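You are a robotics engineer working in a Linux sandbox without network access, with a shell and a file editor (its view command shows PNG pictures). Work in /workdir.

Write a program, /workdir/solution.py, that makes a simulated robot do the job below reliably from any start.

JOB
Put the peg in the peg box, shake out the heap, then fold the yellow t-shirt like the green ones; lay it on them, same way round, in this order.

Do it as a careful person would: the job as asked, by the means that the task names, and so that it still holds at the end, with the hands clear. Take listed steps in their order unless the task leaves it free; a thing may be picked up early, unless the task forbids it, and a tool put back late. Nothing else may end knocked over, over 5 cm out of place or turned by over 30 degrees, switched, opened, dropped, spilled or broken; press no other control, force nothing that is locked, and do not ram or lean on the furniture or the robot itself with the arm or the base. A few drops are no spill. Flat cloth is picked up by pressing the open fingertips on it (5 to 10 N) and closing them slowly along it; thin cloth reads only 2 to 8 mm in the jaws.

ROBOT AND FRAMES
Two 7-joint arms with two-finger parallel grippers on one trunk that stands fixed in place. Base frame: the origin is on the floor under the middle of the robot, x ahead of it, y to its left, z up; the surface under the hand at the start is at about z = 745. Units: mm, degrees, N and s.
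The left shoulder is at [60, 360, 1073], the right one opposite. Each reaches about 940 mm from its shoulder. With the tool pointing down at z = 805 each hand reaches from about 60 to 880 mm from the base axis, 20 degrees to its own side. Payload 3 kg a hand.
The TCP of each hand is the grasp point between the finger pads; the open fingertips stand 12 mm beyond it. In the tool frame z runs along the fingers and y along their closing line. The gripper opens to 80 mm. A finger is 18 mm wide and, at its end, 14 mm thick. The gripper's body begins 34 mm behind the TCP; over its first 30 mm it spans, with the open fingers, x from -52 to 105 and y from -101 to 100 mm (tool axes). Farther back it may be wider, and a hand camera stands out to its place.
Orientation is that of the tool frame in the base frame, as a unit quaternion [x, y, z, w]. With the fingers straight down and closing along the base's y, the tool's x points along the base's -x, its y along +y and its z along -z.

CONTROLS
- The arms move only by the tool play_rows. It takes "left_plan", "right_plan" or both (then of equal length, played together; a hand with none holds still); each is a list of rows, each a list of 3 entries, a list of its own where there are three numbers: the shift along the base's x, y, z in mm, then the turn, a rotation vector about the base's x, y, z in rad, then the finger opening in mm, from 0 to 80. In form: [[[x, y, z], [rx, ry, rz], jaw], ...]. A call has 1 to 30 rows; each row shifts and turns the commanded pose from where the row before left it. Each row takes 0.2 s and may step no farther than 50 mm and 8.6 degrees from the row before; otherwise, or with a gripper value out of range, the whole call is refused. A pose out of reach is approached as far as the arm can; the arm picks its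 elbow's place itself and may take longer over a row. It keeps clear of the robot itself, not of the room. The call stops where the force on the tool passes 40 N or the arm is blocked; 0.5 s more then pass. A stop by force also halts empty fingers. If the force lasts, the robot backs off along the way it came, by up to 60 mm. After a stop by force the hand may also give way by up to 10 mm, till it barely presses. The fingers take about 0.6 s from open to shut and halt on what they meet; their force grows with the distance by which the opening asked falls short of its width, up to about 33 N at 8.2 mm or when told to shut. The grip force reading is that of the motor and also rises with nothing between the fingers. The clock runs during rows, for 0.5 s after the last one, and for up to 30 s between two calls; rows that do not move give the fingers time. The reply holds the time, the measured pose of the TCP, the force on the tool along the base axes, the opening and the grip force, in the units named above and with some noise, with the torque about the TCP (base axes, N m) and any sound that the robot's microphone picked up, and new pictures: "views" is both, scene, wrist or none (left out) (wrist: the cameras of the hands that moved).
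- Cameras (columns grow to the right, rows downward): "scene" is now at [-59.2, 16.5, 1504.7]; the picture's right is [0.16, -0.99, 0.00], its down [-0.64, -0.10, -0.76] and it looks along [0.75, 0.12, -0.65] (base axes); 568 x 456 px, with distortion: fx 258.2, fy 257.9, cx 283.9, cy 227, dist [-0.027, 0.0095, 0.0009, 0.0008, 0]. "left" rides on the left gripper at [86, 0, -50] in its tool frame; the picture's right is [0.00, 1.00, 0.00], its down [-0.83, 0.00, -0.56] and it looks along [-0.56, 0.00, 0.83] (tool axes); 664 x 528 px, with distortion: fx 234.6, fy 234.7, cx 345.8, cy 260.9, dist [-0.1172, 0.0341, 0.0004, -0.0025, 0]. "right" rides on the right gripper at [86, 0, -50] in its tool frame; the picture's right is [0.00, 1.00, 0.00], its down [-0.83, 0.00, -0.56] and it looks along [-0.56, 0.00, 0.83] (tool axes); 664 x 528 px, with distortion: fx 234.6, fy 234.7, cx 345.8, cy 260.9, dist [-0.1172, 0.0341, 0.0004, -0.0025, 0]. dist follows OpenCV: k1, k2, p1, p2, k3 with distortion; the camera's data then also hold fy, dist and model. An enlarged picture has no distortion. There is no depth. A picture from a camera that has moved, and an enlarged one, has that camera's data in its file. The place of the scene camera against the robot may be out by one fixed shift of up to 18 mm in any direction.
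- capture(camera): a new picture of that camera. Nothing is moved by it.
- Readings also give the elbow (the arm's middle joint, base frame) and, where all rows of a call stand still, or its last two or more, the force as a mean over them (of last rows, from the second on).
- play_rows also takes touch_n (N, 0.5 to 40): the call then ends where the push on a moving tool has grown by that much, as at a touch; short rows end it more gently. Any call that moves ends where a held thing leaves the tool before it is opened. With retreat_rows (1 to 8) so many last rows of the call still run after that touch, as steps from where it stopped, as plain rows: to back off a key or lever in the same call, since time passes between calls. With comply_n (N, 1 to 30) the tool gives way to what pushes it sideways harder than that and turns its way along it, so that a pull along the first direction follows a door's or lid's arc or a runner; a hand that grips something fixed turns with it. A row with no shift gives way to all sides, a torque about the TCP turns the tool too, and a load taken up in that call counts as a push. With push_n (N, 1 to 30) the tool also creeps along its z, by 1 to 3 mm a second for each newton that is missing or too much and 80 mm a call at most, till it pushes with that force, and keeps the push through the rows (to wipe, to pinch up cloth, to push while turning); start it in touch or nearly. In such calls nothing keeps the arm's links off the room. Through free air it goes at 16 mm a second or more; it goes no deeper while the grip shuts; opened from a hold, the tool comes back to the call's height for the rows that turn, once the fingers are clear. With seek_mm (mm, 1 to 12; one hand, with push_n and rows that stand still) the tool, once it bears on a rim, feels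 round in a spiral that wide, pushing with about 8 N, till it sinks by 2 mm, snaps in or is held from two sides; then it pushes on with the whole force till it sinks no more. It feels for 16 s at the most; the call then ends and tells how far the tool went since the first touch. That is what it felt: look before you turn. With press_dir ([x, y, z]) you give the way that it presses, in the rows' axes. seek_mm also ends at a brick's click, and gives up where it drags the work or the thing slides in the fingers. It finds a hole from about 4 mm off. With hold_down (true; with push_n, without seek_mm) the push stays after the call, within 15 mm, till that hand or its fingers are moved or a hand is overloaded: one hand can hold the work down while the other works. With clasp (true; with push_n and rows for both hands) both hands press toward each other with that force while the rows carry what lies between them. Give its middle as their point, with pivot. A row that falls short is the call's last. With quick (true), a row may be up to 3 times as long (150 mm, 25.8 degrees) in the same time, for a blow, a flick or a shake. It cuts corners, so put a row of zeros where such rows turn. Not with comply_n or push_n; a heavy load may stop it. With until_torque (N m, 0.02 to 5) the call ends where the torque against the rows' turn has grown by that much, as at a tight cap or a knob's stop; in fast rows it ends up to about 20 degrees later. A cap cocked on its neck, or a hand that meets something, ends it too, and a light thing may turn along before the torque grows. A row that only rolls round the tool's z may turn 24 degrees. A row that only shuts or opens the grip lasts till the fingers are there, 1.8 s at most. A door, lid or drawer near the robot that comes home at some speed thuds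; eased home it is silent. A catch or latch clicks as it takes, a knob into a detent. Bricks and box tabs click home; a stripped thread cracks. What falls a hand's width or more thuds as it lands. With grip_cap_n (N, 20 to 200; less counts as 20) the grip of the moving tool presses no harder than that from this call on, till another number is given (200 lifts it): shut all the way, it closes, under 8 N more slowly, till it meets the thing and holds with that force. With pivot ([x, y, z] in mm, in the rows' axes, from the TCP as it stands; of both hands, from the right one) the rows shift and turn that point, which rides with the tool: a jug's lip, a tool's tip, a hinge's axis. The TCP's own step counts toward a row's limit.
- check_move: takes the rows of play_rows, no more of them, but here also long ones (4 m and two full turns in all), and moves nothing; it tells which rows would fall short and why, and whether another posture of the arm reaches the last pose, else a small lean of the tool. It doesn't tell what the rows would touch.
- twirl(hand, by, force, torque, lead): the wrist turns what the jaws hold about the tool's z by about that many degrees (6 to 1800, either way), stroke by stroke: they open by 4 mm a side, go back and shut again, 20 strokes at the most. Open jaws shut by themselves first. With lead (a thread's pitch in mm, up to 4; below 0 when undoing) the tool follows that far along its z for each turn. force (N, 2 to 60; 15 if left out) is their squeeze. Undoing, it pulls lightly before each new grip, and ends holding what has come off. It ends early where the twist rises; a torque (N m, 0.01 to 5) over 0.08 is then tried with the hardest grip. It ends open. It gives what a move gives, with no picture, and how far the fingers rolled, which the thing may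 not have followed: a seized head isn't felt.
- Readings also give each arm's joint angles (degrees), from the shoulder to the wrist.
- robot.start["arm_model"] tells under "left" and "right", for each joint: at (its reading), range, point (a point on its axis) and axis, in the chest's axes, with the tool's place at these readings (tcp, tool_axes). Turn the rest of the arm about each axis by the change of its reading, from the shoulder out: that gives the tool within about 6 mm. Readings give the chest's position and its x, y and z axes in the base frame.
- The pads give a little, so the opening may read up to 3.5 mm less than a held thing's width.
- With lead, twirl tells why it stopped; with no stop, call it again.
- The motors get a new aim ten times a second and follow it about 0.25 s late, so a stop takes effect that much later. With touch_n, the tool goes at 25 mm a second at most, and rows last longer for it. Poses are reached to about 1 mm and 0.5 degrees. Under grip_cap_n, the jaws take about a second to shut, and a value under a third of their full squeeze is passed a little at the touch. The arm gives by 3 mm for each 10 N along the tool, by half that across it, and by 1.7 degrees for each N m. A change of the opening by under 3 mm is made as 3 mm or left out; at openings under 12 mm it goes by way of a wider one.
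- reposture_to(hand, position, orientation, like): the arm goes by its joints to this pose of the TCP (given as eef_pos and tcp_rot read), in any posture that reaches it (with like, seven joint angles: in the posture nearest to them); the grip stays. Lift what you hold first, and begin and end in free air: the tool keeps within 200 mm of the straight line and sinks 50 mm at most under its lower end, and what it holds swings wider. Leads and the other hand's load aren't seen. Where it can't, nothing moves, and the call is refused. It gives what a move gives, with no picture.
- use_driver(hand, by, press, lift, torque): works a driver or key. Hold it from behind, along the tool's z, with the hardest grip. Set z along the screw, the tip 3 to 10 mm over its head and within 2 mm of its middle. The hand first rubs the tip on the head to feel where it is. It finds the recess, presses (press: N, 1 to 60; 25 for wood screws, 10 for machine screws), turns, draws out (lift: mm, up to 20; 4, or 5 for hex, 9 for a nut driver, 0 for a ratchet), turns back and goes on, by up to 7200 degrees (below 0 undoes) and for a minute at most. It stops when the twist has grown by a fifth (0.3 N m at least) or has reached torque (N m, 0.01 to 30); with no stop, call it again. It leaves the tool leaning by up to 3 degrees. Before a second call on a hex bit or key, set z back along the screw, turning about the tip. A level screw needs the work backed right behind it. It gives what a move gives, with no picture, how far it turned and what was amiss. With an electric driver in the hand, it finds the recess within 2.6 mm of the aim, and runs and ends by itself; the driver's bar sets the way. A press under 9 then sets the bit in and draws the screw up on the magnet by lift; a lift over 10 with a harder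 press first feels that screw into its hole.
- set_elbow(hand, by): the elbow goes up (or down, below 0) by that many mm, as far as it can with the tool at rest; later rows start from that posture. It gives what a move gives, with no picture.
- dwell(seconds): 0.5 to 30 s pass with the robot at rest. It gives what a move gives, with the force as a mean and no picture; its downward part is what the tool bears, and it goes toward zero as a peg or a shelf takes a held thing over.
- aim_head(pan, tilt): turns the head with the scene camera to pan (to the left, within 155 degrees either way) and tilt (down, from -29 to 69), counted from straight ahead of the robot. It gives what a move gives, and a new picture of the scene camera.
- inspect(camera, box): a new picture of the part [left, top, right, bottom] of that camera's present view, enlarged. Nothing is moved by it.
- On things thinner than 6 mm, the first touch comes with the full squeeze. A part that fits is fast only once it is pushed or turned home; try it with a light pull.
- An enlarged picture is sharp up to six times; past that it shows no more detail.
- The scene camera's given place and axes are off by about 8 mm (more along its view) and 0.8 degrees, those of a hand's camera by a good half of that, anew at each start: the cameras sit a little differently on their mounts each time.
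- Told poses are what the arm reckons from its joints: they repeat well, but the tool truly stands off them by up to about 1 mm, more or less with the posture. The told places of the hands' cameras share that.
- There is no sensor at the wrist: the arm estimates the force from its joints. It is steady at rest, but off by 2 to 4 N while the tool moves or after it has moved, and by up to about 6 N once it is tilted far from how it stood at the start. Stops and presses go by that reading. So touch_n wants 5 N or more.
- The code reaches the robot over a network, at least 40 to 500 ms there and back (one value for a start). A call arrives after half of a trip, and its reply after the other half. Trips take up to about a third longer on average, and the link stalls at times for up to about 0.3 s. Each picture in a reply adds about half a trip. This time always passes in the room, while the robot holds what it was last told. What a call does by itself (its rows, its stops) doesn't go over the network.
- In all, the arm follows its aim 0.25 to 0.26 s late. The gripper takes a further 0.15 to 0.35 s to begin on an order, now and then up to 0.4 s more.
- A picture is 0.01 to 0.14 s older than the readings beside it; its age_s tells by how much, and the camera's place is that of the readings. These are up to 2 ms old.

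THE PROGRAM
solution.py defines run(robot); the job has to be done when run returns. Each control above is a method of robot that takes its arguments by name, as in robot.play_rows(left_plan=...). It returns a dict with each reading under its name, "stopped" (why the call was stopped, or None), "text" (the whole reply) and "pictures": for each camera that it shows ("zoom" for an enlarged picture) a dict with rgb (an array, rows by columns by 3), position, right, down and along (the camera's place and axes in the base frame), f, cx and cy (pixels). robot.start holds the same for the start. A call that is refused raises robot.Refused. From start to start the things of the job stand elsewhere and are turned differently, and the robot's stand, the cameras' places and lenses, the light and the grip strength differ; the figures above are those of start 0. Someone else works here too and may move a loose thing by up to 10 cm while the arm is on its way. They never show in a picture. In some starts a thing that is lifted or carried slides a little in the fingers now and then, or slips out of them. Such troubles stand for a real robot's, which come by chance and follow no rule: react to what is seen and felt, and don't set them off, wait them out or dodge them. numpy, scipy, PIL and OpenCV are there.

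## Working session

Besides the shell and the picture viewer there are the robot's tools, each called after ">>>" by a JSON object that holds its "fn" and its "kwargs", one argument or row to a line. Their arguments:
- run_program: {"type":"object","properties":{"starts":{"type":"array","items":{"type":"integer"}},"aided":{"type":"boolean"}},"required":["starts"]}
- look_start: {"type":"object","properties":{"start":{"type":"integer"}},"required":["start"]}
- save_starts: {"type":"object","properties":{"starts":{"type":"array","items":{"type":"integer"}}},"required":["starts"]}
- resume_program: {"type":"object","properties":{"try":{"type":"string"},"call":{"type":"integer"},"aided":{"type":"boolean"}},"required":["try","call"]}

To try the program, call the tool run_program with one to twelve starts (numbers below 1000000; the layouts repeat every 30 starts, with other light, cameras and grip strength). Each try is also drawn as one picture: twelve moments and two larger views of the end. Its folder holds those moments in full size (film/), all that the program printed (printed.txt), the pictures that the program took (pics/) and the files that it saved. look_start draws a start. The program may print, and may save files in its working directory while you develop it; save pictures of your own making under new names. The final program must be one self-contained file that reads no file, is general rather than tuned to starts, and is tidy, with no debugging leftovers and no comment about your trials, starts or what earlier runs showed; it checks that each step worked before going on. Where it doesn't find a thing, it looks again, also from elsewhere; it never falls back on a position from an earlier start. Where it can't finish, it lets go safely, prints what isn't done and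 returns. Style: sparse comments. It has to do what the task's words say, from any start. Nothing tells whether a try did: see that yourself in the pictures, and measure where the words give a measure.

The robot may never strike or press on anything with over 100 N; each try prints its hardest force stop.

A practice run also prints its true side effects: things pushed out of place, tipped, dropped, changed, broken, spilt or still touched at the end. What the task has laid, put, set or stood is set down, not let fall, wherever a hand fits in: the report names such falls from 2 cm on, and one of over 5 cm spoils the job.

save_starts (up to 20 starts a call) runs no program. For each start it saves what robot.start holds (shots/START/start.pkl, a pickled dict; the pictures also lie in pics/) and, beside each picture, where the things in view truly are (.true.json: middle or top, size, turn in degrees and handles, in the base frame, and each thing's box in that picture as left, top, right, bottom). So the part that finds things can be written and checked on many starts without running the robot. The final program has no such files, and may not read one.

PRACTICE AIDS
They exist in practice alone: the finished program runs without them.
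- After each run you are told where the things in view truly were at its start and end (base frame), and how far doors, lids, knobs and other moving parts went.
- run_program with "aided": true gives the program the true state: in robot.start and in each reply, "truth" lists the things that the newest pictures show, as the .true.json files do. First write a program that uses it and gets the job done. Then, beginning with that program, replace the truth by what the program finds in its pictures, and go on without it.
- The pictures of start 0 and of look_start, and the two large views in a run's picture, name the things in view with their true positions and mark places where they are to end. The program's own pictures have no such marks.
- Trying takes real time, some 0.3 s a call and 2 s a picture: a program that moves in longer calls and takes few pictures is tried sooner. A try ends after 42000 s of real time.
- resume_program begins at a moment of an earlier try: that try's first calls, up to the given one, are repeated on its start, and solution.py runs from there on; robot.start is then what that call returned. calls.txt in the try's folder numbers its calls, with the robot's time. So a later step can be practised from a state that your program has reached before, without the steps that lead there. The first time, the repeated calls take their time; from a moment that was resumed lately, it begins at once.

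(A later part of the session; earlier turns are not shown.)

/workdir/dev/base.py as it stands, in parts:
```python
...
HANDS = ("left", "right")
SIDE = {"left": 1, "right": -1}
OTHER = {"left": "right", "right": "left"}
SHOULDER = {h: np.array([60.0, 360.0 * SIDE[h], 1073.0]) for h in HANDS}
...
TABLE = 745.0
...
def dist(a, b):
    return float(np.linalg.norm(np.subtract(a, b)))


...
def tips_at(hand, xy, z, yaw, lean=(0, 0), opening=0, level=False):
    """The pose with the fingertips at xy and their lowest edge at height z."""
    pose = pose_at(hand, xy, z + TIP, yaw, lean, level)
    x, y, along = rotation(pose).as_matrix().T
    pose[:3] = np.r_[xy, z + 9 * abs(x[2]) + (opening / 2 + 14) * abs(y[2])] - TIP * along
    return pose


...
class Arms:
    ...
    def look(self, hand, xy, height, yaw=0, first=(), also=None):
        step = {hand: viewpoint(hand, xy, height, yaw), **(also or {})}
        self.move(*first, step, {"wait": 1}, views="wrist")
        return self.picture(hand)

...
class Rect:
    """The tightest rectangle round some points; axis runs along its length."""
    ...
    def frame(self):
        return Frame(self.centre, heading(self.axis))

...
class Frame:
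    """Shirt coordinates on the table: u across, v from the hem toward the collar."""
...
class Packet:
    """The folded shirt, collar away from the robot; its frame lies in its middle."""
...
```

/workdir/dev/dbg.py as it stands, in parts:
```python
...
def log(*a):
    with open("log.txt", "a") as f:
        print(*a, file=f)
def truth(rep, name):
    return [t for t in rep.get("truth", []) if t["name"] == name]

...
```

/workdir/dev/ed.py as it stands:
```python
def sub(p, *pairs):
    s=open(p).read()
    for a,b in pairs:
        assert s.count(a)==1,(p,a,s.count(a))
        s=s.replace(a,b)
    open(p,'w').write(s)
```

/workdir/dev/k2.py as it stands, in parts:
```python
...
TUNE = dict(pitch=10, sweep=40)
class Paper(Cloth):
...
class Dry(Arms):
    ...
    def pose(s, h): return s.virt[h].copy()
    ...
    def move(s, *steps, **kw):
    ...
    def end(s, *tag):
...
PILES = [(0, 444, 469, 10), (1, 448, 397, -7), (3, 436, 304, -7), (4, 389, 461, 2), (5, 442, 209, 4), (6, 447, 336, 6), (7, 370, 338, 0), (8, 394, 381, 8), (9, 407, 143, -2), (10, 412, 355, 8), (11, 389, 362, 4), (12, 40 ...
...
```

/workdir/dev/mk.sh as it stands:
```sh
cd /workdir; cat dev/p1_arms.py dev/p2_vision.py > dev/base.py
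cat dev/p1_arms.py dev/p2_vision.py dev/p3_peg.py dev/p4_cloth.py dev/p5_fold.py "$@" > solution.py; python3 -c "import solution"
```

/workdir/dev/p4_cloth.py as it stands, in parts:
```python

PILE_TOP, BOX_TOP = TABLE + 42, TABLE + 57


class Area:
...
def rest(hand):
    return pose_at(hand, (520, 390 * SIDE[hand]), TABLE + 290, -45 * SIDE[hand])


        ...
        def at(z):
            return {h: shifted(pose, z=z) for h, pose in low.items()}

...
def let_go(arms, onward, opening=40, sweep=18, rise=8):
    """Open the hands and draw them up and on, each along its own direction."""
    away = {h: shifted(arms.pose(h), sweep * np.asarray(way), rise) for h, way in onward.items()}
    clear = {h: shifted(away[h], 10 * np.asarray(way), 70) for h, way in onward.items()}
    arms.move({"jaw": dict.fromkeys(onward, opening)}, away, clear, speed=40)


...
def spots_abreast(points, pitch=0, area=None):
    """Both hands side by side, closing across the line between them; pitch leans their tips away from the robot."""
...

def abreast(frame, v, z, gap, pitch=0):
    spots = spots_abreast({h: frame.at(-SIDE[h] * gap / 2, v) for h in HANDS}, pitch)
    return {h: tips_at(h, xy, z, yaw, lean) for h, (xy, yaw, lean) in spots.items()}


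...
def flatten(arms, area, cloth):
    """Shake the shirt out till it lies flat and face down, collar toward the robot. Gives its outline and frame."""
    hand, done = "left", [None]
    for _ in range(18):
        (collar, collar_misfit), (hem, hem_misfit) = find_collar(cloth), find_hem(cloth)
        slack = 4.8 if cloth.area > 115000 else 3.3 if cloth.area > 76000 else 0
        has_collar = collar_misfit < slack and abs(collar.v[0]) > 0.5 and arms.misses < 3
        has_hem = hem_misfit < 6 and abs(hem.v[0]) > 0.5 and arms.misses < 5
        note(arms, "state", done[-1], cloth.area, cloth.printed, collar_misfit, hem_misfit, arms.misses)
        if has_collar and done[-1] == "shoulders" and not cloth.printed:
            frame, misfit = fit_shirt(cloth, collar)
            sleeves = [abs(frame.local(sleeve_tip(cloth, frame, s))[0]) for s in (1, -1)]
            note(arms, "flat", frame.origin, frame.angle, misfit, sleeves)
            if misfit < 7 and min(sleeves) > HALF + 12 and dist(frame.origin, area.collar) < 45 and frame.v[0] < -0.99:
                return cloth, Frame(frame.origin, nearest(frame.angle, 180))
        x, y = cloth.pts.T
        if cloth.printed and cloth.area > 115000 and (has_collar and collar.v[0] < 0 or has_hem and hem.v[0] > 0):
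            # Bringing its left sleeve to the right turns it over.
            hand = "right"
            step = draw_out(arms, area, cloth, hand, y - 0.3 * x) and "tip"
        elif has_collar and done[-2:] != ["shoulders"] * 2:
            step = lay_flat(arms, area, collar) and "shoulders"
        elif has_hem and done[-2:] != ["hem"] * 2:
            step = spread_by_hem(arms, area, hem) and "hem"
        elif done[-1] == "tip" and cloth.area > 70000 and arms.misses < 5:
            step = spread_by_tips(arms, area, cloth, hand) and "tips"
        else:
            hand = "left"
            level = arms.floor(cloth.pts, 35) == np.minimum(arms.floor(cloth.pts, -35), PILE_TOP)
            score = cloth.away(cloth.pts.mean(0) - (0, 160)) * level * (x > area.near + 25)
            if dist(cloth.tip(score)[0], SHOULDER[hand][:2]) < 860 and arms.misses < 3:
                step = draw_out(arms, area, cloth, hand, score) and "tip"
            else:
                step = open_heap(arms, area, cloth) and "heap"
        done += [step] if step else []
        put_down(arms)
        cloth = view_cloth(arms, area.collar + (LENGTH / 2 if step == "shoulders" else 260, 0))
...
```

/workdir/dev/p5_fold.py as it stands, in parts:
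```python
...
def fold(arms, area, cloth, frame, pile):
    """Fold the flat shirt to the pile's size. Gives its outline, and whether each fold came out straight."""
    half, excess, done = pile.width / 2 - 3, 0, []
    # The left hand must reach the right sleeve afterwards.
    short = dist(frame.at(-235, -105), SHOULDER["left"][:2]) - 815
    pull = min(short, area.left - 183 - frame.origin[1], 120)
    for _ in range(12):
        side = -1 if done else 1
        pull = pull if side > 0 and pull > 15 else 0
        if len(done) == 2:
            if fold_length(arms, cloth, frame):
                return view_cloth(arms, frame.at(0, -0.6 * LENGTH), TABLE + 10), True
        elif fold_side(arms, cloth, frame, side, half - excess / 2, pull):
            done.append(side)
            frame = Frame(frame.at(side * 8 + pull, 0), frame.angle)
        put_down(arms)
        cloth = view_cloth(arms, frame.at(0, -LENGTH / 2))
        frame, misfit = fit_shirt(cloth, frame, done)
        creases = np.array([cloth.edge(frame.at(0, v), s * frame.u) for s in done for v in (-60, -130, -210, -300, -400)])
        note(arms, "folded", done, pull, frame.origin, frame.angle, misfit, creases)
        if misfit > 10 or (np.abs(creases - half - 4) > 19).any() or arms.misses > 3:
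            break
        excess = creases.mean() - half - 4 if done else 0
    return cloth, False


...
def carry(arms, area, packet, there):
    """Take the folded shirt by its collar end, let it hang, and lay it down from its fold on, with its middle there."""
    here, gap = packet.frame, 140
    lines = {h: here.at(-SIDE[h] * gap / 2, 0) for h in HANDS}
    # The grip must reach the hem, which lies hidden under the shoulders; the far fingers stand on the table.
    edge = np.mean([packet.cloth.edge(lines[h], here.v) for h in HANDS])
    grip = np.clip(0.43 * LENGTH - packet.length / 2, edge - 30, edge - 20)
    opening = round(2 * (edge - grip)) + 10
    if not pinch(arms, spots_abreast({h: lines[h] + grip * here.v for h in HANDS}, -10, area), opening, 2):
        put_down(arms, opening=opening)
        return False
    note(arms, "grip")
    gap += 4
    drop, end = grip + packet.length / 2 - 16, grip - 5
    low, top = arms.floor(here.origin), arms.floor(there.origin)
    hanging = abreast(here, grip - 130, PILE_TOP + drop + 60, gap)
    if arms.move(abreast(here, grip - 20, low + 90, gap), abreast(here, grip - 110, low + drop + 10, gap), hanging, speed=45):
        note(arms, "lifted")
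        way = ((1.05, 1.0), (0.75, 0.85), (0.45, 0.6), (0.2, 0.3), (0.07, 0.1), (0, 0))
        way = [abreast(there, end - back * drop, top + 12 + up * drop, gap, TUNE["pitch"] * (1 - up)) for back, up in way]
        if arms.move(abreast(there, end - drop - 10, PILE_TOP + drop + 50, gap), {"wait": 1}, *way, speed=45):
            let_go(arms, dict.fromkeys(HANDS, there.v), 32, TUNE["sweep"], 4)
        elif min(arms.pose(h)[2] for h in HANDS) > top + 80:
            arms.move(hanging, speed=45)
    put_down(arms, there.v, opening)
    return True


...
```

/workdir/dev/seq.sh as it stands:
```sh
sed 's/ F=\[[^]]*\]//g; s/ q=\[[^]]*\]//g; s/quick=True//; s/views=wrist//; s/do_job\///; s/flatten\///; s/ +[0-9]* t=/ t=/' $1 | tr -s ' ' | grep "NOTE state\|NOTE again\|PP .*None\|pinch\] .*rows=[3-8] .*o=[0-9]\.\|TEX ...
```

```bash
cd /workdir; cat dev/dbg.py dev/e6.py dev/e7.py dev/k2.py dev/ed.py dev/notes.sh dev/lg.sh; diff dev/keep026/p5_fold.py dev/p5_fold.py; diff dev/keep026/p4_cloth.py dev/p4_cloth.py
```

```text
import time, traceback
T0 = time.time()
np.set_printoptions(precision=0, suppress=True, linewidth=200)
def log(*a):
    with open("log.txt", "a") as f:
        print(*a, file=f)
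def truth(rep, name):
    return [t for t in rep.get("truth", []) if t["name"] == name]

class Spy:
    def __init__(self, robot):
        self._r = robot; self.start = robot.start; self.Refused = robot.Refused; self.n = 0
        log("T0", T0)
    def __getattr__(self, name):
        def call(**kw):
            self.n += 1
            rep = getattr(self._r, name)(**kw)
            hs = [h for h in HANDS if h + "_plan" in kw]
            who = "/".join(f.name for f in traceback.extract_stack()[-7:-1] if f.name not in ("move", "play", "run", "<module>", "main"))
            s = f"#{self.n} +{time.time()-T0:.0f} t={rep.get('t')} [{who}] {name if name != 'play_rows' else ''} " + " ".join(f"{k}={v}" for k, v in kw.items() if "plan" not in k)
            if hs: s += f" rows={len(kw[hs[0]+'_plan'])}"
            for h in hs if name == "play_rows" else []:
                s += f" | {h[0]} {np.array(rep[h+'_eef_pos'][:2])} {rep[h+'_eef_pos'][2]} o={rep[h+'_opening']} F={np.array(rep[h+'_wrist_force'])} q={[int(v) for v in rep[h+'_joint angles']]}"
            extra = [l for l in rep["text"].split("\n") if not l.startswith(("t:", "left_", "right_", "chest", "head pan", "left joints", "right joints", "pictures", "stops so far")) and l]
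            if extra and name not in ("capture", "inspect"): s += f" TEXT {extra}"
            t = truth(rep, "yellow t-shirt")
            if t:
                s += "\n      T " + str([[int(v) for v in p] for p in t[0]["own_corners"] + [t[0]["neck"]]]) + " size " + str([round(dist(t[0]["corners"][i][:2], t[0]["corners"][i - 1][:2])) for i in range(4)]) + str({k: v for k, v in t[0].items() if k not in ("name", "own_corners", "neck", "corners", "centre", "box")})
            log(s)
            return rep
        return call


ARMS = []
def note(arms, what, *values):
    ARMS[:] = [arms]
    log("NOTE", what, *[np.round(v, 1).tolist() if not isinstance(v, (str, bool, np.bool_, type(None))) else v for v in values])
    if arms.last["t"] > LIMIT.get(what, 900) or what in ("state", "again", "folded") and time.time() - T0 > REAL:
        raise Stuck("time cap " + what)

LIMIT = {}; REAL = 9000
real_pinch_pose = pinch_pose
def pinch_pose(arms, hand, xy, yaw, lean, opening):
    p = real_pinch_pose(arms, hand, xy, yaw, lean, opening)
    log("   PP", hand[0], np.round(xy), round(yaw), np.round(lean), "->", None if p is None else (round(float(p[2]), 1), round(p[3] - yaw), np.round(p[4:]).astype(int).tolist()))
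    return p
job = run
def run(robot):
    R = Spy(robot)
    job(R)
    R.inspect(camera="scene", box=[100, 120, 460, 420])

TUNE = {}
PILES = {0: (444, 469), 1: (448, 397), 3: (436, 304), 4: (389, 461), 5: (442, 209), 7: (370, 338), 9: (407, 143), 10: (412, 355), 20: (405, 186), 24: (377, 277), 27: (509, 277), 28: (398, 294)}
# function, n-th call in it, share of its rows, hand
FAULT = {0: ("fold_length", 1, 0.8, "left"), 9: ("fold_length", 1, 0.5, "right"), 27: ("fold_length", 2, 0.3, "right"),
         1: ("carry", 2, 0.7, "left"), 5: ("carry", 2, 0.87, "right"), 7: ("carry", 1, 0.9, "right"),
         3: ("fold_side", 1, 0.45, "left"), 20: ("fold_side", 4, 0.45, "right"),
         4: ("lay_flat", 1, 0.8, "left"), 10: ("lift_shoulders", 1, 1.0, "right"), 24: ("offset",), 28: ("pile",)}
class Faulty:
    def __init__(s, robot, fault):
        s.r, s.fault, s.count, s.start, s.Refused = robot, fault, 0, robot.start, robot.Refused
    def __getattr__(s, name):
        return getattr(s.r, name)
    def play_rows(s, **kw):
        who = [f.name for f in traceback.extract_stack() if f.name not in ("move", "play", "call", "play_rows")][-1]
        if who == s.fault[0]:
            s.count += 1
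            if s.count == s.fault[1]:
                plans = {k: v[:max(1, round(len(v) * s.fault[2]))] for k, v in kw.items() if "plan" in k}
                s.r.play_rows(**{**kw, **plans})
                key = s.fault[3] + "_plan"
                s.r.play_rows(**{key: [[[0, 0, 0], [0, 0, 0], 80]] * 3})
                rep = dict(s.r.play_rows(**{key: [[[0, 0, 8], [0, 0, 0], 0], [[0, 0, 0], [0, 0, 0], 0], [[0, 0, 0], [0, 0, 0], 0]]}, views="wrist"))
                rep["stopped"] = "the held thing left the tool"; rep["text"] += "\nFAULT left the tool"
                return rep
        return s.r.play_rows(**kw)
run6, real_carry = run, carry
def carry(arms, area, packet, there):
    kind = TUNE.pop("fault", None)
    if kind == "offset":
        there = Frame(there.at(35, 0), there.angle)
    if kind == "pile":
        there = Frame(there.at(-20, 0), there.angle)
        done = real_carry(arms, area, packet, there)
        arms.move({"right": arms.raised("right", TABLE + 200)}, {"right": rest("right")})
        if pinch(arms, {"left": (there.at(-60, 80), -90, (0, 0))}):
            arms.move({"left": shifted(arms.pose("left"), (-60, -50), 120)}, {"left": shifted(arms.pose("left"), (-130, -110), 35)}, speed=45)
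        let_go(arms, {"left": (0, 0)})
        return done
    return real_carry(arms, area, packet, there)
def run(robot):
    global REAL
    REAL = 12000
    c = truth(robot.start, "folded green t-shirt")
    c = max(c, key=lambda t: t["centre"][2])["centre"][:2]
    k = min(PILES, key=lambda k: dist(PILES[k], c)); i = sorted(PILES).index(k)
    TUNE.update(fault=FAULT[k][0], pitch=10 * (i % 2), sweep=(40, 40, 22, 22)[i % 4]); log("NOTE tune", k, TUNE)
    run6(Faulty(robot, FAULT[k]))

def note(*a): pass
TUNE = dict(pitch=10, sweep=40)
class Paper(Cloth):
    def __init__(s, P):
        s.plan = Plan.__new__(Plan); s.plan.cell = 2.0; s.plan.origin = np.array([1000., 800])
        m = np.zeros((500, 800), bool); ij = ((s.plan.origin - P) / 2).round().astype(int); m[ij[:, 0], ij[:, 1]] = 1
        s.mask = ndi.binary_closing(m, np.ones((3, 3))); s.pts = s.plan.points(s.mask); s.area = len(s.pts) * 4; s.printed = True; s.plan.white = lambda: m & False
        s.field = np.where(s.mask, ndi.distance_transform_edt(s.mask) - .5, .5 - ndi.distance_transform_edt(~s.mask)) * 2
G = np.mgrid[-260:260:2., -430:4:2.].reshape(2, -1).T; _a = np.abs(G[:, 0])
FLAT = G[(G[:, 1] < top_edge(_a)) & (G[:, 1] > -423) & ((_a < 158) | (G[:, 1] > -170) & (G[:, 1] + 97 > (_a - 246) * 1.6))]
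class Dry(Arms):
    def __init__(s, A):
        s.__dict__.update(A.__dict__); s.jaw = dict(A.jaw); s.virt = {h: A.pose(h) for h in HANDS}; s.rows = {h: [] for h in HANDS}; s.tags = []
        s.last = dict(A.last, stopped=None); s.obstacles = {}
    def pose(s, h): return s.virt[h].copy()
    def holds(s, h, least=0): return s.jaw[h] == 0
    def passes(s, *a, **k): return True
    def picture(s, h): return dict(s.robot.start["pictures"][h], tint=s.tint[h])
    def move(s, *steps, **kw):
        for step in steps:
            s.jaw.update(step.get("jaw", {}))
            goal = {h: s.feasible(h, step[h]) if h in step else s.virt[h] for h in HANDS}
            if max(dist(goal[h], s.virt[h]) for h in HANDS) > 17:
                for h in HANDS:
                    a, b = s.virt[h], goal[h]
                    s.rows[h].append([(b - a)[:3].tolist(), (rotation(b) * rotation(a).inv()).as_rotvec().tolist(), float(s.jaw[h])])
                s.virt = goal; s.tags.append([np.round(goal[h]).astype(int).tolist() for h in HANDS])
        s.arrived = True
        return True
    def end(s, *tag):
        import re
        try:
            rep = s.robot.check_move(**{h + "_plan": s.rows[h][:30] for h in HANDS})
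        except s.robot.Refused as e:
            log(*tag, "REFUSED", e); return
        if SHOW: log("RAW", {k: v for k, v in rep.items() if k not in ("pictures", "truth") and not k.startswith(("left_", "right_", "chest", "head"))}); SHOW.pop()
        rows = [int(k) for k in re.findall(r"rows? (\d+)", rep["text"])]
        bad = "short" in rep["text"] and rows
        log(*tag, "n", len(s.tags), ("FAIL %s %s %s" % (min(rows), s.tags[min(rows) - 1], re.findall(r"(?:would|joint|reach)[^;\n]*", rep["text"])[:2])) if bad else "ok")
SHOW = []
PILES = [(0, 444, 469, 10), (1, 448, 397, -7), (3, 436, 304, -7), (4, 389, 461, 2), (5, 442, 209, 4), (6, 447, 336, 6), (7, 370, 338, 0), (8, 394, 381, 8), (9, 407, 143, -2), (10, 412, 355, 8), (11, 389, 362, 4), (12, 407, 408, -3), (13, 391, 348, -4), (14, 393, 455, 2), (15, 444, 441, -3), (16, 407, 366, -4), (17, 396, 361, 1), (18, 401, 395, 6), (19, 398, 384, -3), (20, 405, 186, 5), (21, 397, 348, 4), (22, 397, 352, 8), (23, 443, 293, 5), (24, 377, 277, 1), (25, 455, 183, -2), (26, 497, 334, -4), (27, 509, 277, 4), (28, 398, 294, -13), (29, 401, 297, 13)]
def run(robot):
    global RL
    A = Arms(robot)
    for wl, wr in ((-12, 10), (12, 10), (-12, 34), (12, 34)):
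        A.look("right", (530, -90), 470, also={"left": rest("left")})
        SWIVEL.update(left=wl, right=wr); A.tidy()
        log("POSTURE", A.last["left_joint angles"], A.last["right_joint angles"])
        for x0, c, pull in ((315, -55, 0), (367, -55, 0), (367, -169, 48), (315, -272, 95)):
            f = Frame((x0, c), 180); cloth = Paper(f.at(*FLAT.T))
            f = Frame((x0, c + pull + 8), 181.5); cloth = Paper(f.at(*FLAT.T))
            D = Dry(A); fold_length(D, cloth, f); D.end("length", x0, c)
        for k, x, y, a in PILES[::2] if wl < 0 else PILES[1::2]:
            if wr > 20: continue
            A.look("left", (x, y), 400, also={"right": rest("right")})
            c = min(-55, max(y - 150 - 278, y - 150 - 183 if y < 170 else -140))
            g = np.mgrid[-108:108:2., -92:92:2.].reshape(2, -1).T
            area = type("A", (), dict(roll=lambda s, xy: 0))()
            D = Dry(A); D.obstacles = {"pile": (Rect(Frame((x, y), a).at(g[:, 1], g[:, 0]), 2), PILE_TOP)}
            far = min(SHOULDER[h][0] + math.sqrt(728 ** 2 - (c + SIDE[h] * 72 - SHOULDER[h][1]) ** 2) for h in HANDS)
            carry(D, area, Packet(Paper(g + (far - 108, c))), Frame((x, y), a)); D.end("carry", k, x, y, a, c)
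def sub(p, *pairs):
    s=open(p).read()
    for a,b in pairs:
        assert s.count(a)==1,(p,a,s.count(a))
        s=s.replace(a,b)
    open(p,'w').write(s)
for d in runs/$1_*; do echo "== $d"; grep -E "NOTE|TEXT" $d/log.txt | grep -vE "NOTE (area|grip|lifted|state None [0-9.]* False [0-9. ]* 0$)" | grep -v peg | sed 's/ rows=.*TEXT/ TEXT/; s/hand out of reach, approached as far as the arm can//; s/NOTE //; s/\.0\b//g; s/, / /g' | cut -c1-200; done
grep -v "^      T" $1 | sed 's/ F=\[[^]]*\]//g; s/quick=True//; s/views=wrist/V/; s/_run_code\///; s/real_run\///; s/\.\([] ]\)/\1/g; s/hand out of reach, approached as far as the arm can//g; s/\[ */[/g' | tr -s ' '
80c80
<     half, excess, done = pile.width / 2, 0, []
---
>     half, excess, done = pile.width / 2 - 3, 0, []
135,136c135,136
<     if arms.move(abreast(here, grip - 20, low + 90, gap), abreast(here, grip - 110, low + drop + 10, gap),
<                  abreast(here, grip - 130, PILE_TOP + drop + 60, gap), speed=45):
---
>     hanging = abreast(here, grip - 130, PILE_TOP + drop + 60, gap)
>     if arms.move(abreast(here, grip - 20, low + 90, gap), abreast(here, grip - 110, low + drop + 10, gap), hanging, speed=45):
139,140c139,143
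<         arms.move(abreast(there, end - drop - 10, PILE_TOP + drop + 50, gap), {"wait": 1},
<                   *(abreast(there, end - back * drop, top + 12 + up * drop, gap) for back, up in way), speed=45)
---
>         way = [abreast(there, end - back * drop, top + 12 + up * drop, gap, TUNE["pitch"] * (1 - up)) for back, up in way]
>         if arms.move(abreast(there, end - drop - 10, PILE_TOP + drop + 50, gap), {"wait": 1}, *way, speed=45):
>             let_go(arms, dict.fromkeys(HANDS, there.v), 32, TUNE["sweep"], 4)
>         elif min(arms.pose(h)[2] for h in HANDS) > top + 80:
>             arms.move(hanging, speed=45)
83,84c83,84
<     """Lower whatever cloth is still held high, and let go."""
<     high = [h for h in HANDS if arms.holds(h) and arms.pose(h)[2] > PILE_TOP + 40]
---
>     """Lower whatever cloth is still held high, well clear of the table's edge, and let go."""
>     high = {h: arms.pose(h) for h in HANDS if arms.holds(h) and arms.pose(h)[2] > PILE_TOP + 40}
86c86
<         arms.move({h: pose_at(h, arms.pose(h), PILE_TOP + 30, arms.pose(h)[3]) for h in high}, speed=45)
---
>         arms.move({h: pose_at(h, (max(p[0], 470), p[1]), PILE_TOP + 30, p[3]) for h, p in high.items()}, speed=45)
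261c261
<             score = cloth.away(cloth.pts.mean(0) - (0, 160)) * level
---
>             score = cloth.away(cloth.pts.mean(0) - (0, 160)) * level * (x > area.near + 25)
```

```bash
cd /workdir; ls runs | tail -14; d=$(ls -d runs/028_*243*); ls $d; head -c 1200 $d/calls.txt; echo; sh dev/lg.sh $d/log.txt | grep -n -B8 -A4 "would meet" | cut -c1-420
```

```text
026_start233
027_start0
028_start240
028_start241
028_start243
028_start244
028_start245
028_start247
028_start249
028_start250
028_start260
028_start264
028_start267
028_start268
calls.txt
film
film.png
log.txt
pics
printed.txt
solution.py
1 1.9 s play_rows
2 3.9 s play_rows
3 4.8 s play_rows
4 7.7 s play_rows
5 10.2 s play_rows
6 11.3 s play_rows
7 12.8 s play_rows
8 14.3 s play_rows
9 17.7 s play_rows
10 18.8 s play_rows
11 20.0 s play_rows
12 21.9 s play_rows
13 23.5 s play_rows
14 25.2 s play_rows
15 27.4 s play_rows
16 28.8 s reposture_to
17 33.8 s play_rows
18 39.3 s play_rows
19 41.1 s play_rows
20 43.1 s play_rows
21 45.7 s play_rows
22 47.6 s play_rows
23 60.2 s play_rows
24 66.4 s play_rows
25 68.9 s play_rows
26 71.4 s play_rows
27 79.2 s play_rows
28 85.0 s play_rows
29 87.5 s play_rows
30 90.6 s play_rows
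31 94.4 s play_rows
32 107.1 s play_rows
33 110.8 s play_rows
34 115.4 s play_rows
35 117.2 s play_rows
36 119.4 s play_rows
37 122.7 s play_rows
38 131.0 s play_rows
39 132.5 s play_rows
40 134.3 s play_rows
41 135.9 s play_rows
42 137.9 s play_rows
43 140.1 s play_rows
44 143.5 s play_rows
45 151.6 s play_rows
46 154.5 s play_rows
47 157.0 s play_rows
48 160.9 s play_rows
49 168.8 s play_rows
50 176.1 s play_rows
51 178.7 s play_rows
52 182.3 s play_rows
53 190.5 s play_rows
54 195.8 s play_rows
55 201.2 s play_rows
56 203.2 s play_rows
57 205.5 s play_rows
58 206.8 s reposture_to
59 208.1 s reposture
144-#97 +9868 t=375.3 [do_job/stack/view_pile/look] V rows=6 | l [500 304] 1071.2 o=79.6 q=[-13, -8, 19, 124, 4, 79, 3] | r [521 -389] 1035.8 o=80.1 q=[-10, -12, 6, 137, 1, 54, -50]
145- PP l [648 -47] -90 [-10 -3] -> (765.7, 0, [-10, -3])
146- PP r [648 -187] 90 [-10 9] -> (766.5, 0, [-10, 9])
147-#98 +9904 t=379.0 [stack/carry/carry/pinch] rows=9 | l [650 -47] 781.4 o=60.7 q=[12, 60, 29, 73, -21, 58, -47] | r [650 -190] 782.4 o=60.9 q=[-3, 41, 18, 105, -1, 42, -77]
148-#99 +10384 t=392.0 [stack/carry/carry/pinch] rows=8 | l [650 -46] 765.5 o=7.0 q=[12, 62, 28, 73, -21, 57, -48] | r [650 -189] 765.2 o=8.8 q=[-2, 43, 17, 104, -1, 41, -77]
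149-NOTE grip
150-#100 +10467 t=394.1 [do_job/stack/carry/carry] rows=8 | l [518 -44] 1022.7 o=6.8 q=[3, 15, 40, 109, -9, 56, -41] | r [519 -190] 1023.6 o=8.4 q=[-5, -8, 23, 135, 9, 51, -77]
151-NOTE lifted
152:#101 +10584 t=397.9 [do_job/stack/carry/carry] rows=21 | l [333 387] 977.6 o=6.8 q=[-2, -42, -4, 170, -3, 55, -99] | r [316 242] 997.3 o=8.4 q=[29, 23, 41, 106, -17, 47, -6] TEXT ['right : row 13 (row 13: the arm would meet the other arm; short by 20.0 mm and 0.0 degrees)']
153-#102 +10689 t=401.4 [do_job/stack/carry/carry] rows=11 | l [518 -43] 1025.6 o=6.8 q=[20, 13, 21, 110, -3, 56, -47] | r [519 -190] 1026.3 o=8.4 q=[-4, -8, 22, 134, 9, 51, -77]
154-#103 +10745 t=403.0 [stack/carry/carry/put_down] rows=5 | l [518 -43] 818.9 o=6.8 q=[25, 33, 15, 113, -15, 35, -38] | r [518 -189] 818.2 o=8.4 q=[0, 19, 17, 138, -14, 23, -59]
155-#104 +10825 t=405.9 [carry/carry/put_down/let_go] rows=4 | l [546 -47] 893.8 o=60.5 q=[23, 28, 18, 108, -12, 45, -42] | r [545 -193] 895.1 o=60.7 q=[-3, 11, 21, 134, -7, 35, -66]
156-#105 +10836 t=408.2 [do_job/stack/look] V rows=9 | l [499 305] 1073.0 o=80.1 q=[2, -7, 3, 125, 2, 79, 5] | r [520 -390] 1035.3 o=79.6 q=[-14, -12, 10, 137, 3, 54, -50]
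```

```bash
cd /workdir; grep -l "left the tool" runs/0{1,2}*/log.txt | grep -v 028_ | while read f; do grep "left the tool" $f | sed "s|^|$(dirname $f | cut -d/ -f2) |; s/ +[0-9]* t=/ t=/; s/\] .*TEXT/] /" | cut -c1-230; done | tail -40; echo; cat runs/026_*/printed.txt | head; ls runs | cut -d_ -f1 | uniq -c | tr '\n' ' '
```

```text
014_start125 #30 t=115.4 [flatten/spread_by_hem/pinch_end/pinch]  ['stopped in row 5 (left hand): the held thing left the tool; the commanded pose is now the measured one']
022_start194 #56 t=168.0 [do_job/fold/fold_length]  ['stopped in row 2 (right hand): the held thing left the tool; the commanded pose is now the measured one']
022_start206 #60 t=232.0 [do_job/stack/carry/pinch]  ['stopped in row 5 (left hand): the held thing left the tool; the commanded pose is now the measured one']
022_start206 #67 t=255.4 [do_job/stack/carry/pinch]  ['stopped in row 5 (left hand): the held thing left the tool; the commanded pose is now the measured one']
026_start218 #54 t=197.7 [fold/fold_length/lift_shoulders/pinch]  ['stopped in row 5 (right hand): the held thing left the tool; the commanded pose is now the measured one']
026_start226 #54 t=184.1 [fold/fold_length/lift_shoulders/pinch]  ['stopped in row 5 (right hand): the held thing left the tool; the commanded pose is now the measured one']
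026_start231 #54 t=188.4 [fold/fold_length/lift_shoulders/pinch]  ['stopped in row 5 (right hand): the held thing left the tool; the commanded pose is now the measured one']

      1 002       1 004       3 005      12 006      12 007       6 008      12 009       1 010       1 011      12 012       2 013      12 014       1 015       1 016       1 017      12 018      12 022       1 023       1 024       1 025      12 026       1 027      12 028 
```

```bash
cd /workdir; for r in 023 024 025 026; do for d in runs/${r}_*; do echo "$(basename $d) $(grep -E 'NOTE (state|again|stacked)' $d/log.txt | awk '{print ($2=="state")?$3:$2}' | tr '\n' ' ') $(grep -o ' t=[0-9.]*' $d/log.txt | tail -1)"; done; done; head -3 runs/027_start0/log.txt; stat -c '%y' runs/027_start0/*
```

```text
023_start0  
024_start0  
025_start0  
026_start216 None tip shoulders stacked   t=
026_start218 None tip shoulders stacked   t=
026_start221 None tip shoulders stacked   t=
026_start222 None tip shoulders stacked   t=
026_start223 None tip shoulders stacked   t=
026_start226 None tip shoulders stacked   t=
026_start227 None tip shoulders stacked   t=
026_start228 None tip shoulders stacked   t=
026_start229 None tip shoulders stacked   t=
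026_start231 None tip shoulders stacked   t=
026_start232 None tip shoulders stacked   t=
026_start233 None tip shoulders stacked   t=
POSTURE [2.7, -12.5, -6.2, 138.2, -1.6, 54.1, -47.6] [20.3, 18.6, 4.8, 81.2, 5.7, 95.6, 25.2]
length 315 -55 n 12 ok
length 367 -55 n 12 ok
1970-01-01 00:00:00.000000000 +0000
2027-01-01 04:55:40.750343622 +0000
1970-01-01 00:00:00.000000000 +0000
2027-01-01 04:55:26.995601829 +0000
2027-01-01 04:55:19.329446278 +0000
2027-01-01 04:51:12.526355668 +0000
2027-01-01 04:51:11.997591291 +0000
```

```bash
cd /workdir; PYTHONPATH=dev python3 - <<'E'
from ed import sub
sub("dev/p4_cloth.py",
('''def abreast(frame, v, z, gap, pitch=0):
    spots = spots_abreast({h: frame.at(-SIDE[h] * gap / 2, v) for h in HANDS}, pitch)
    return {h: tips_at(h, xy, z, yaw, lean) for h, (xy, yaw, lean) in spots.items()}
''','''def abreast(frame, v, z, gap, pitch=0, splay=0):
    """The poses of both hands side by side; splay leans the right wrist farther from the left one."""
    spots = spots_abreast({h: frame.at(-SIDE[h] * gap / 2, v) for h in HANDS}, pitch)
    return {h: tips_at(h, xy, z, yaw, lean - (h == "right") * splay * frame.u) for h, (xy, yaw, lean) in spots.items()}
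'''),
('''PILE_TOP, BOX_TOP = TABLE + 42, TABLE + 57
''','''PILE_TOP, BOX_TOP = TABLE + 42, TABLE + 57
PATIENCE = 800.0
'''),
('''    for _ in range(18):
''','''    while arms.last["t"] - arms.robot.start["t"] < PATIENCE or done[-1] == "shoulders":
'''),
('''        elif has_collar and done[-2:] != ["shoulders"] * 2:
''','''        elif has_collar and (done[-1] != "shoulders" or not has_hem and done[-2] != "shoulders"):
'''),
('''            hand = "left"
            level =''','''            hand = OTHER[hand] if done[-1] in ("tip", "tips") else "left"
            level ='''),
('''cloth.pts.mean(0) - (0, 160)) * level''','''cloth.pts.mean(0) - (0, 160 * SIDE[hand])) * level'''),
)
sub("dev/p5_fold.py",
('''(np.abs(creases - half - 4) > 19).any()''','''(np.abs(creases - half - 8) > 23).any()'''),
('''edge - 30, edge - 20)''','''edge - 35, edge - 20)'''),
('''        way = ((1.05, 1.0), (0.75, 0.85), (0.45, 0.6), (0.2, 0.3), (0.07, 0.1), (0, 0))
        way = [abreast(there, end - back * drop, top + 12 + up * drop, gap, TUNE["pitch"] * (1 - up)) for back, up in way]
        if arms.move(abreast(there, end - drop - 10, PILE_TOP + drop + 50, gap), {"wait": 1}, *way, speed=45):
            let_go(arms, dict.fromkeys(HANDS, there.v), 32, TUNE["sweep"], 4)
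        elif min(arms.pose(h)[2] for h in HANDS) > top + 80:
            arms.move(hanging, speed=45)
''','''        arc = ((1.05, 1.0), (0.75, 0.85), (0.45, 0.6), (0.2, 0.3), (0.07, 0.1), (0, 0))
        way = [(end - drop - 10, PILE_TOP + drop + 50)] * 2 + [(end - back * drop, top + 12 + up * drop) for back, up in arc]
        for splay in (0, 7, 14):
            laid = arms.move(*(abreast(there, v, z, gap, splay=splay + SPLAY[0]) for v, z in way), speed=45)
            if laid or not all(map(arms.holds, HANDS)):
                break
        if min(arms.pose(h)[2] for h in HANDS) > top + 80:
            arms.move(hanging, speed=45)
'''))
s=open("dev/k2.py").read()
s=s.replace('TUNE = dict(pitch=10, sweep=40)','SPLAY = [0]')
s=s[:s.index("def run(robot)")]+'''def force(A, want):
    for hand, swivel in want.items():
        joints = np.array(A.last[hand + "_joint angles"])
        like = joints + (swivel - joints[2]) * np.array([-0.85, 0, 1, 0, 0, 0, 0]); like[4] = 0
        try:
            A.last = A.robot.reposture_to(hand=hand, position=A.last[hand + "_eef_pos"], orientation=A.last[hand + "_tcp_rot"], like=like.tolist())
        except A.robot.Refused: pass
def run(robot):
    A = Arms(robot)
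    c = max(truth(robot.start, "folded green t-shirt"), key=lambda t: t["centre"][2])["centre"][:2]
    me = min(PILES, key=lambda p: dist(p[1:3], c))[0]
    wl, wr = {0: (19, 6), 1: (19, 22), 3: (0, 6), 4: (-12, 22), 5: (8, 34), 7: (30, 0)}[me]
    A.look("left", (436, 304), 400, also={"right": rest("right")})
    force(A, dict(left=wl, right=wr))
    log("POSTURE", A.last["left_joint angles"], A.last["right_joint angles"])
    for k, x, y, a in PILES + [(103, 425, 304, -9), (103, 445, 300, -8), (103, 436, 315, -6)]:
        for SPLAY[0] in (0, 4, 7, 14):
            c = min(-55, max(y - 150 - 278, y - 150 - 183 if y < 170 else -140))
            g = np.mgrid[-108:108:2., -92:92:2.].reshape(2, -1).T
            area = type("A", (), dict(roll=lambda s, xy: 0))()
            D = Dry(A); D.obstacles = {"pile": (Rect(Frame((x, y), a).at(g[:, 1], g[:, 0]), 2), PILE_TOP)}
            far = min(SHOULDER[h][0] + math.sqrt(728 ** 2 - (c + SIDE[h] * 72 - SHOULDER[h][1]) ** 2) for h in HANDS)
            carry(D, area, Packet(Paper(g + (far - 108, c))), Frame((x, y), a)); D.end("carry", k, x, y, a, c, "splay", SPLAY[0])
'''
open("dev/k3.py","w").write(s)
E
sh dev/mk.sh dev/dbg.py dev/k3.py
```

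```text
(no output)
```

>>> {"fn": "run_program", "kwargs": {
  "starts": [0,1,3,4,5,7],
  "aided": true
}}

```text
start 0: the program ran to its end; ended at 35 s after 131 calls; force stops 0; side effects: none; picture: runs/029_start0/film.png
truly, at the start (base frame, mm): peg middle [657.0, 488.0, 763.0], turned 9.0 degrees; peg pot top [685.0, 367.0, 759.0], turned -90.0 degrees; yellow t-shirt middle [844.0, -253.0, 777.0], its own corners (two of the hem, then the upper outer ends) [[767.0, -232.0, 746.0], [839.0, -248.0, 746.0], [859.0, -363.0, 746.0], [817.0, -163.0, 746.0]], the middle of its top edge [916.0, -302.0, 750.0], 20% lying open; peg box middle [685.0, 367.0, 777.0], turned -90.0 degrees; small board middle [685.0, 415.0, 750.0], turned -90.0 degrees; folded green t-shirt middle [444.0, 469.0, 776.0], turned -80.0 degrees; folded green t-shirt middle [455.0, 481.0, 755.0], turned -82.0 degrees
truly, at the end (base frame, mm): peg middle [657.0, 488.0, 763.0], turned 9.0 degrees; peg pot top [685.0, 367.0, 759.0], turned -90.0 degrees; yellow t-shirt middle [844.0, -253.0, 777.0], its own corners (two of the hem, then the upper outer ends) [[767.0, -232.0, 746.0], [839.0, -248.0, 746.0], [859.0, -363.0, 746.0], [817.0, -163.0, 746.0]], the middle of its top edge [916.0, -302.0, 750.0], 20% lying open; folded green t-shirt middle [444.0, 469.0, 776.0], turned -80.0 degrees; peg box middle [685.0, 367.0, 777.0], turned -90.0 degrees; folded green t-shirt middle [455.0, 481.0, 755.0], turned -82.0 degrees; small board middle [685.0, 415.0, 750.0], turned -90.0 degrees

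start 1: the program ran to its end; ended at 34 s after 131 calls; force stops 0; side effects: none; picture: runs/029_start1/film.png
truly, at the start (base frame, mm): peg middle [644.0, 435.0, 763.0], turned 93.0 degrees; peg pot top [685.0, 317.0, 759.0], turned -90.0 degrees; yellow t-shirt middle [773.0, -251.0, 777.0], its own corners (two of the hem, then the upper outer ends) [[698.0, -276.0, 746.0], [766.0, -249.0, 746.0], [847.0, -333.0, 746.0], [700.0, -191.0, 746.0]], the middle of its top edge [860.0, -250.0, 750.0], 20% lying open; peg box middle [685.0, 317.0, 777.0], turned -90.0 degrees; small board middle [685.0, 365.0, 750.0], turned -90.0 degrees; folded green t-shirt middle [448.0, 397.0, 776.0], turned -97.0 degrees; folded green t-shirt middle [458.0, 394.0, 755.0], turned -100.0 degrees
truly, at the end (base frame, mm): peg middle [644.0, 435.0, 763.0], turned 93.0 degrees; peg pot top [685.0, 317.0, 759.0], turned -90.0 degrees; yellow t-shirt middle [773.0, -251.0, 777.0], its own corners (two of the hem, then the upper outer ends) [[698.0, -276.0, 746.0], [766.0, -249.0, 746.0], [847.0, -333.0, 746.0], [700.0, -191.0, 746.0]], the middle of its top edge [860.0, -250.0, 750.0], 20% lying open; folded green t-shirt middle [448.0, 397.0, 776.0], turned -97.0 degrees; folded green t-shirt middle [458.0, 394.0, 755.0], turned -100.0 degrees; peg box middle [685.0, 317.0, 777.0], turned -90.0 degrees; small board middle [685.0, 365.0, 750.0], turned -90.0 degrees

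start 3: the program ran to its end; ended at 51 s after 131 calls; force stops 0; side effects: none; picture: runs/029_start3/film.png
truly, at the start (base frame, mm): peg middle [659.0, 342.0, 763.0], turned -34.0 degrees; peg pot top [685.0, 217.0, 759.0], turned -90.0 degrees; yellow t-shirt middle [810.0, -370.0, 777.0], its own corners (two of the hem, then the upper outer ends) [[732.0, -384.0, 746.0], [803.0, -368.0, 746.0], [870.0, -463.0, 746.0], [746.0, -300.0, 746.0]], the middle of its top edge [896.0, -383.0, 750.0], 21% lying open; peg box middle [685.0, 217.0, 777.0], turned -90.0 degrees; folded green t-shirt middle [436.0, 304.0, 776.0], turned -97.0 degrees; small board middle [685.0, 265.0, 750.0], turned -90.0 degrees; folded green t-shirt middle [446.0, 300.0, 755.0], turned -100.0 degrees
truly, at the end (base frame, mm): peg middle [659.0, 342.0, 763.0], turned -34.0 degrees; peg pot top [685.0, 217.0, 759.0], turned -90.0 degrees; yellow t-shirt middle [810.0, -370.0, 777.0], its own corners (two of the hem, then the upper outer ends) [[732.0, -384.0, 746.0], [803.0, -368.0, 746.0], [870.0, -463.0, 746.0], [746.0, -300.0, 746.0]], the middle of its top edge [896.0, -383.0, 750.0], 21% lying open; folded green t-shirt middle [436.0, 304.0, 776.0], turned -97.0 degrees; folded green t-shirt middle [446.0, 300.0, 755.0], turned -100.0 degrees; peg box middle [685.0, 217.0, 777.0], turned -90.0 degrees; small board middle [685.0, 265.0, 750.0], turned -90.0 degrees

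start 4: the program ran to its end; ended at 80 s after 131 calls; force stops 0; side effects: none; picture: runs/029_start4/film.png
truly, at the start (base frame, mm): peg middle [615.0, 491.0, 763.0], turned -174.0 degrees; peg pot top [684.0, 405.0, 759.0], turned -18.0 degrees; yellow t-shirt middle [798.0, -275.0, 777.0], its own corners (two of the hem, then the upper outer ends) [[719.0, -278.0, 746.0], [792.0, -272.0, 746.0], [845.0, -376.0, 746.0], [746.0, -197.0, 746.0]], the middle of its top edge [882.0, -301.0, 750.0], 20% lying open; folded green t-shirt middle [389.0, 461.0, 776.0], turned -88.0 degrees; folded green t-shirt middle [399.0, 466.0, 755.0], turned -91.0 degrees; small board middle [635.0, 415.0, 750.0], turned -90.0 degrees; peg box middle [684.0, 405.0, 777.0], turned -18.0 degrees
truly, at the end (base frame, mm): peg middle [615.0, 491.0, 763.0], turned -174.0 degrees; peg pot top [684.0, 405.0, 759.0], turned -18.0 degrees; yellow t-shirt middle [798.0, -275.0, 777.0], its own corners (two of the hem, then the upper outer ends) [[719.0, -278.0, 746.0], [792.0, -272.0, 746.0], [845.0, -376.0, 746.0], [746.0, -197.0, 746.0]], the middle of its top edge [882.0, -301.0, 750.0], 20% lying open; folded green t-shirt middle [389.0, 461.0, 776.0], turned -88.0 degrees; small board middle [635.0, 415.0, 750.0], turned -90.0 degrees; peg box middle [684.0, 405.0, 777.0], turned -18.0 degrees; folded green t-shirt middle [399.0, 466.0, 755.0], turned -91.0 degrees

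start 5: the program ran to its end; ended at 30 s after 131 calls; force stops 0; side effects: none; picture: runs/029_start5/film.png
truly, at the start (base frame, mm): peg middle [684.0, 222.0, 763.0], turned 166.0 degrees; peg pot top [685.0, 117.0, 759.0], turned -90.0 degrees; yellow t-shirt middle [802.0, -498.0, 777.0], its own corners (two of the hem, then the upper outer ends) [[726.0, -520.0, 746.0], [795.0, -496.0, 746.0], [872.0, -584.0, 746.0], [732.0, -435.0, 746.0]], the middle of its top edge [889.0, -502.0, 750.0], 21% lying open; peg box middle [685.0, 117.0, 777.0], turned -90.0 degrees; small board middle [685.0, 165.0, 750.0], turned -90.0 degrees; folded green t-shirt middle [442.0, 209.0, 776.0], turned -86.0 degrees; folded green t-shirt middle [454.0, 216.0, 755.0], turned -88.0 degrees; red-checked towel middle [820.0, 386.0, 771.0], its own corners [[805.0, 366.0, 746.0], [923.0, 349.0, 752.0], [796.0, 343.0, 794.0], [688.0, 354.0, 754.0]], 16% lying open
truly, at the end (base frame, mm): peg middle [684.0, 222.0, 763.0], turned 166.0 degrees; peg pot top [685.0, 117.0, 759.0], turned -90.0 degrees; yellow t-shirt middle [802.0, -498.0, 777.0], its own corners (two of the hem, then the upper outer ends) [[726.0, -520.0, 746.0], [795.0, -496.0, 746.0], [872.0, -584.0, 746.0], [732.0, -435.0, 746.0]], the middle of its top edge [889.0, -502.0, 750.0], 21% lying open; folded green t-shirt middle [442.0, 209.0, 776.0], turned -86.0 degrees; folded green t-shirt middle [454.0, 216.0, 755.0], turned -88.0 degrees; small board middle [685.0, 165.0, 750.0], turned -90.0 degrees; peg box middle [685.0, 117.0, 777.0], turned -90.0 degrees; red-checked towel middle [820.0, 386.0, 771.0], its own corners [[805.0, 366.0, 746.0], [923.0, 349.0, 752.0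], [796.0, 343.0, 794.0], [688.0, 354.0, 754.0]], 16% lying open

start 7: the program ran to its end; ended at 56 s after 131 calls; force stops 0; side effects: none; picture: runs/029_start7/film.png
truly, at the start (base frame, mm): peg middle [600.0, 425.0, 763.0], turned 110.0 degrees; peg pot top [680.0, 298.0, 759.0], turned 171.0 degrees; yellow t-shirt middle [771.0, -351.0, 777.0], its own corners (two of the hem, then the upper outer ends) [[693.0, -365.0, 746.0], [764.0, -349.0, 746.0], [831.0, -444.0, 746.0], [708.0, -281.0, 746.0]], the middle of its top edge [857.0, -364.0, 750.0], 21% lying open; peg box middle [680.0, 298.0, 777.0], turned 171.0 degrees; small board middle [635.0, 315.0, 750.0], turned -90.0 degrees; folded green t-shirt middle [370.0, 338.0, 776.0], turned -90.0 degrees
truly, at the end (base frame, mm): peg middle [600.0, 425.0, 763.0], turned 110.0 degrees; peg pot top [680.0, 298.0, 759.0], turned 171.0 degrees; yellow t-shirt middle [771.0, -351.0, 777.0], its own corners (two of the hem, then the upper outer ends) [[693.0, -365.0, 746.0], [764.0, -349.0, 746.0], [831.0, -444.0, 746.0], [708.0, -281.0, 746.0]], the middle of its top edge [857.0, -364.0, 750.0], 21% lying open; folded green t-shirt middle [370.0, 338.0, 776.0], turned -90.0 degrees; folded green t-shirt middle [380.0, 340.0, 755.0], turned -93.0 degrees; small board middle [635.0, 315.0, 750.0], turned -90.0 degrees; peg box middle [680.0, 298.0, 777.0], turned 171.0 degrees
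```

```bash
cd /workdir; for d in runs/029_*; do echo $d; grep -c " ok" $d/log.txt; grep -v " ok$" $d/log.txt | cut -c1-220; done
```

```text
runs/029_start0
128
POSTURE [-8.9, -7.4, 14.8, 124.1, 3.6, 79.8, 4.3] [-6.1, -12.4, 2.3, 138.1, 0.4, 54.3, -49.0]
runs/029_start1
128
POSTURE [-4.0, -6.9, 10.0, 123.8, 3.0, 80.1, 4.6] [-19.6, -13.0, 15.3, 138.2, 4.5, 54.4, -52.1]
runs/029_start3
128
POSTURE [6.4, -6.9, 0.0, 124.0, 1.8, 79.8, 6.1] [-8.0, -12.4, 4.2, 138.1, 0.9, 54.3, -49.5]
runs/029_start4
128
POSTURE [14.4, -7.0, -7.7, 124.0, 0.9, 79.9, 6.5] [-20.2, -13.0, 16.0, 138.2, 4.3, 54.2, -52.0]
runs/029_start5
128
POSTURE [1.7, -7.0, 4.5, 124.1, 2.5, 79.8, 5.3] [-29.4, -13.5, 24.9, 137.8, 7.1, 54.9, -54.0]
runs/029_start7
127
POSTURE [-16.8, -7.6, 22.3, 124.1, 4.3, 79.8, 3.4] [-2.7, -12.3, -1.0, 137.9, -0.2, 54.6, -48.7]
carry 103 425 304 -9 -124 splay 0 n 15 FAIL 8 [[334, 392, 978, -99, -4, 0], [310, 247, 978, 81, 1, 9]] ['would fall short: row 8 (row 8: the arm would meet the other arm', 'reaches the last pose from here']
```

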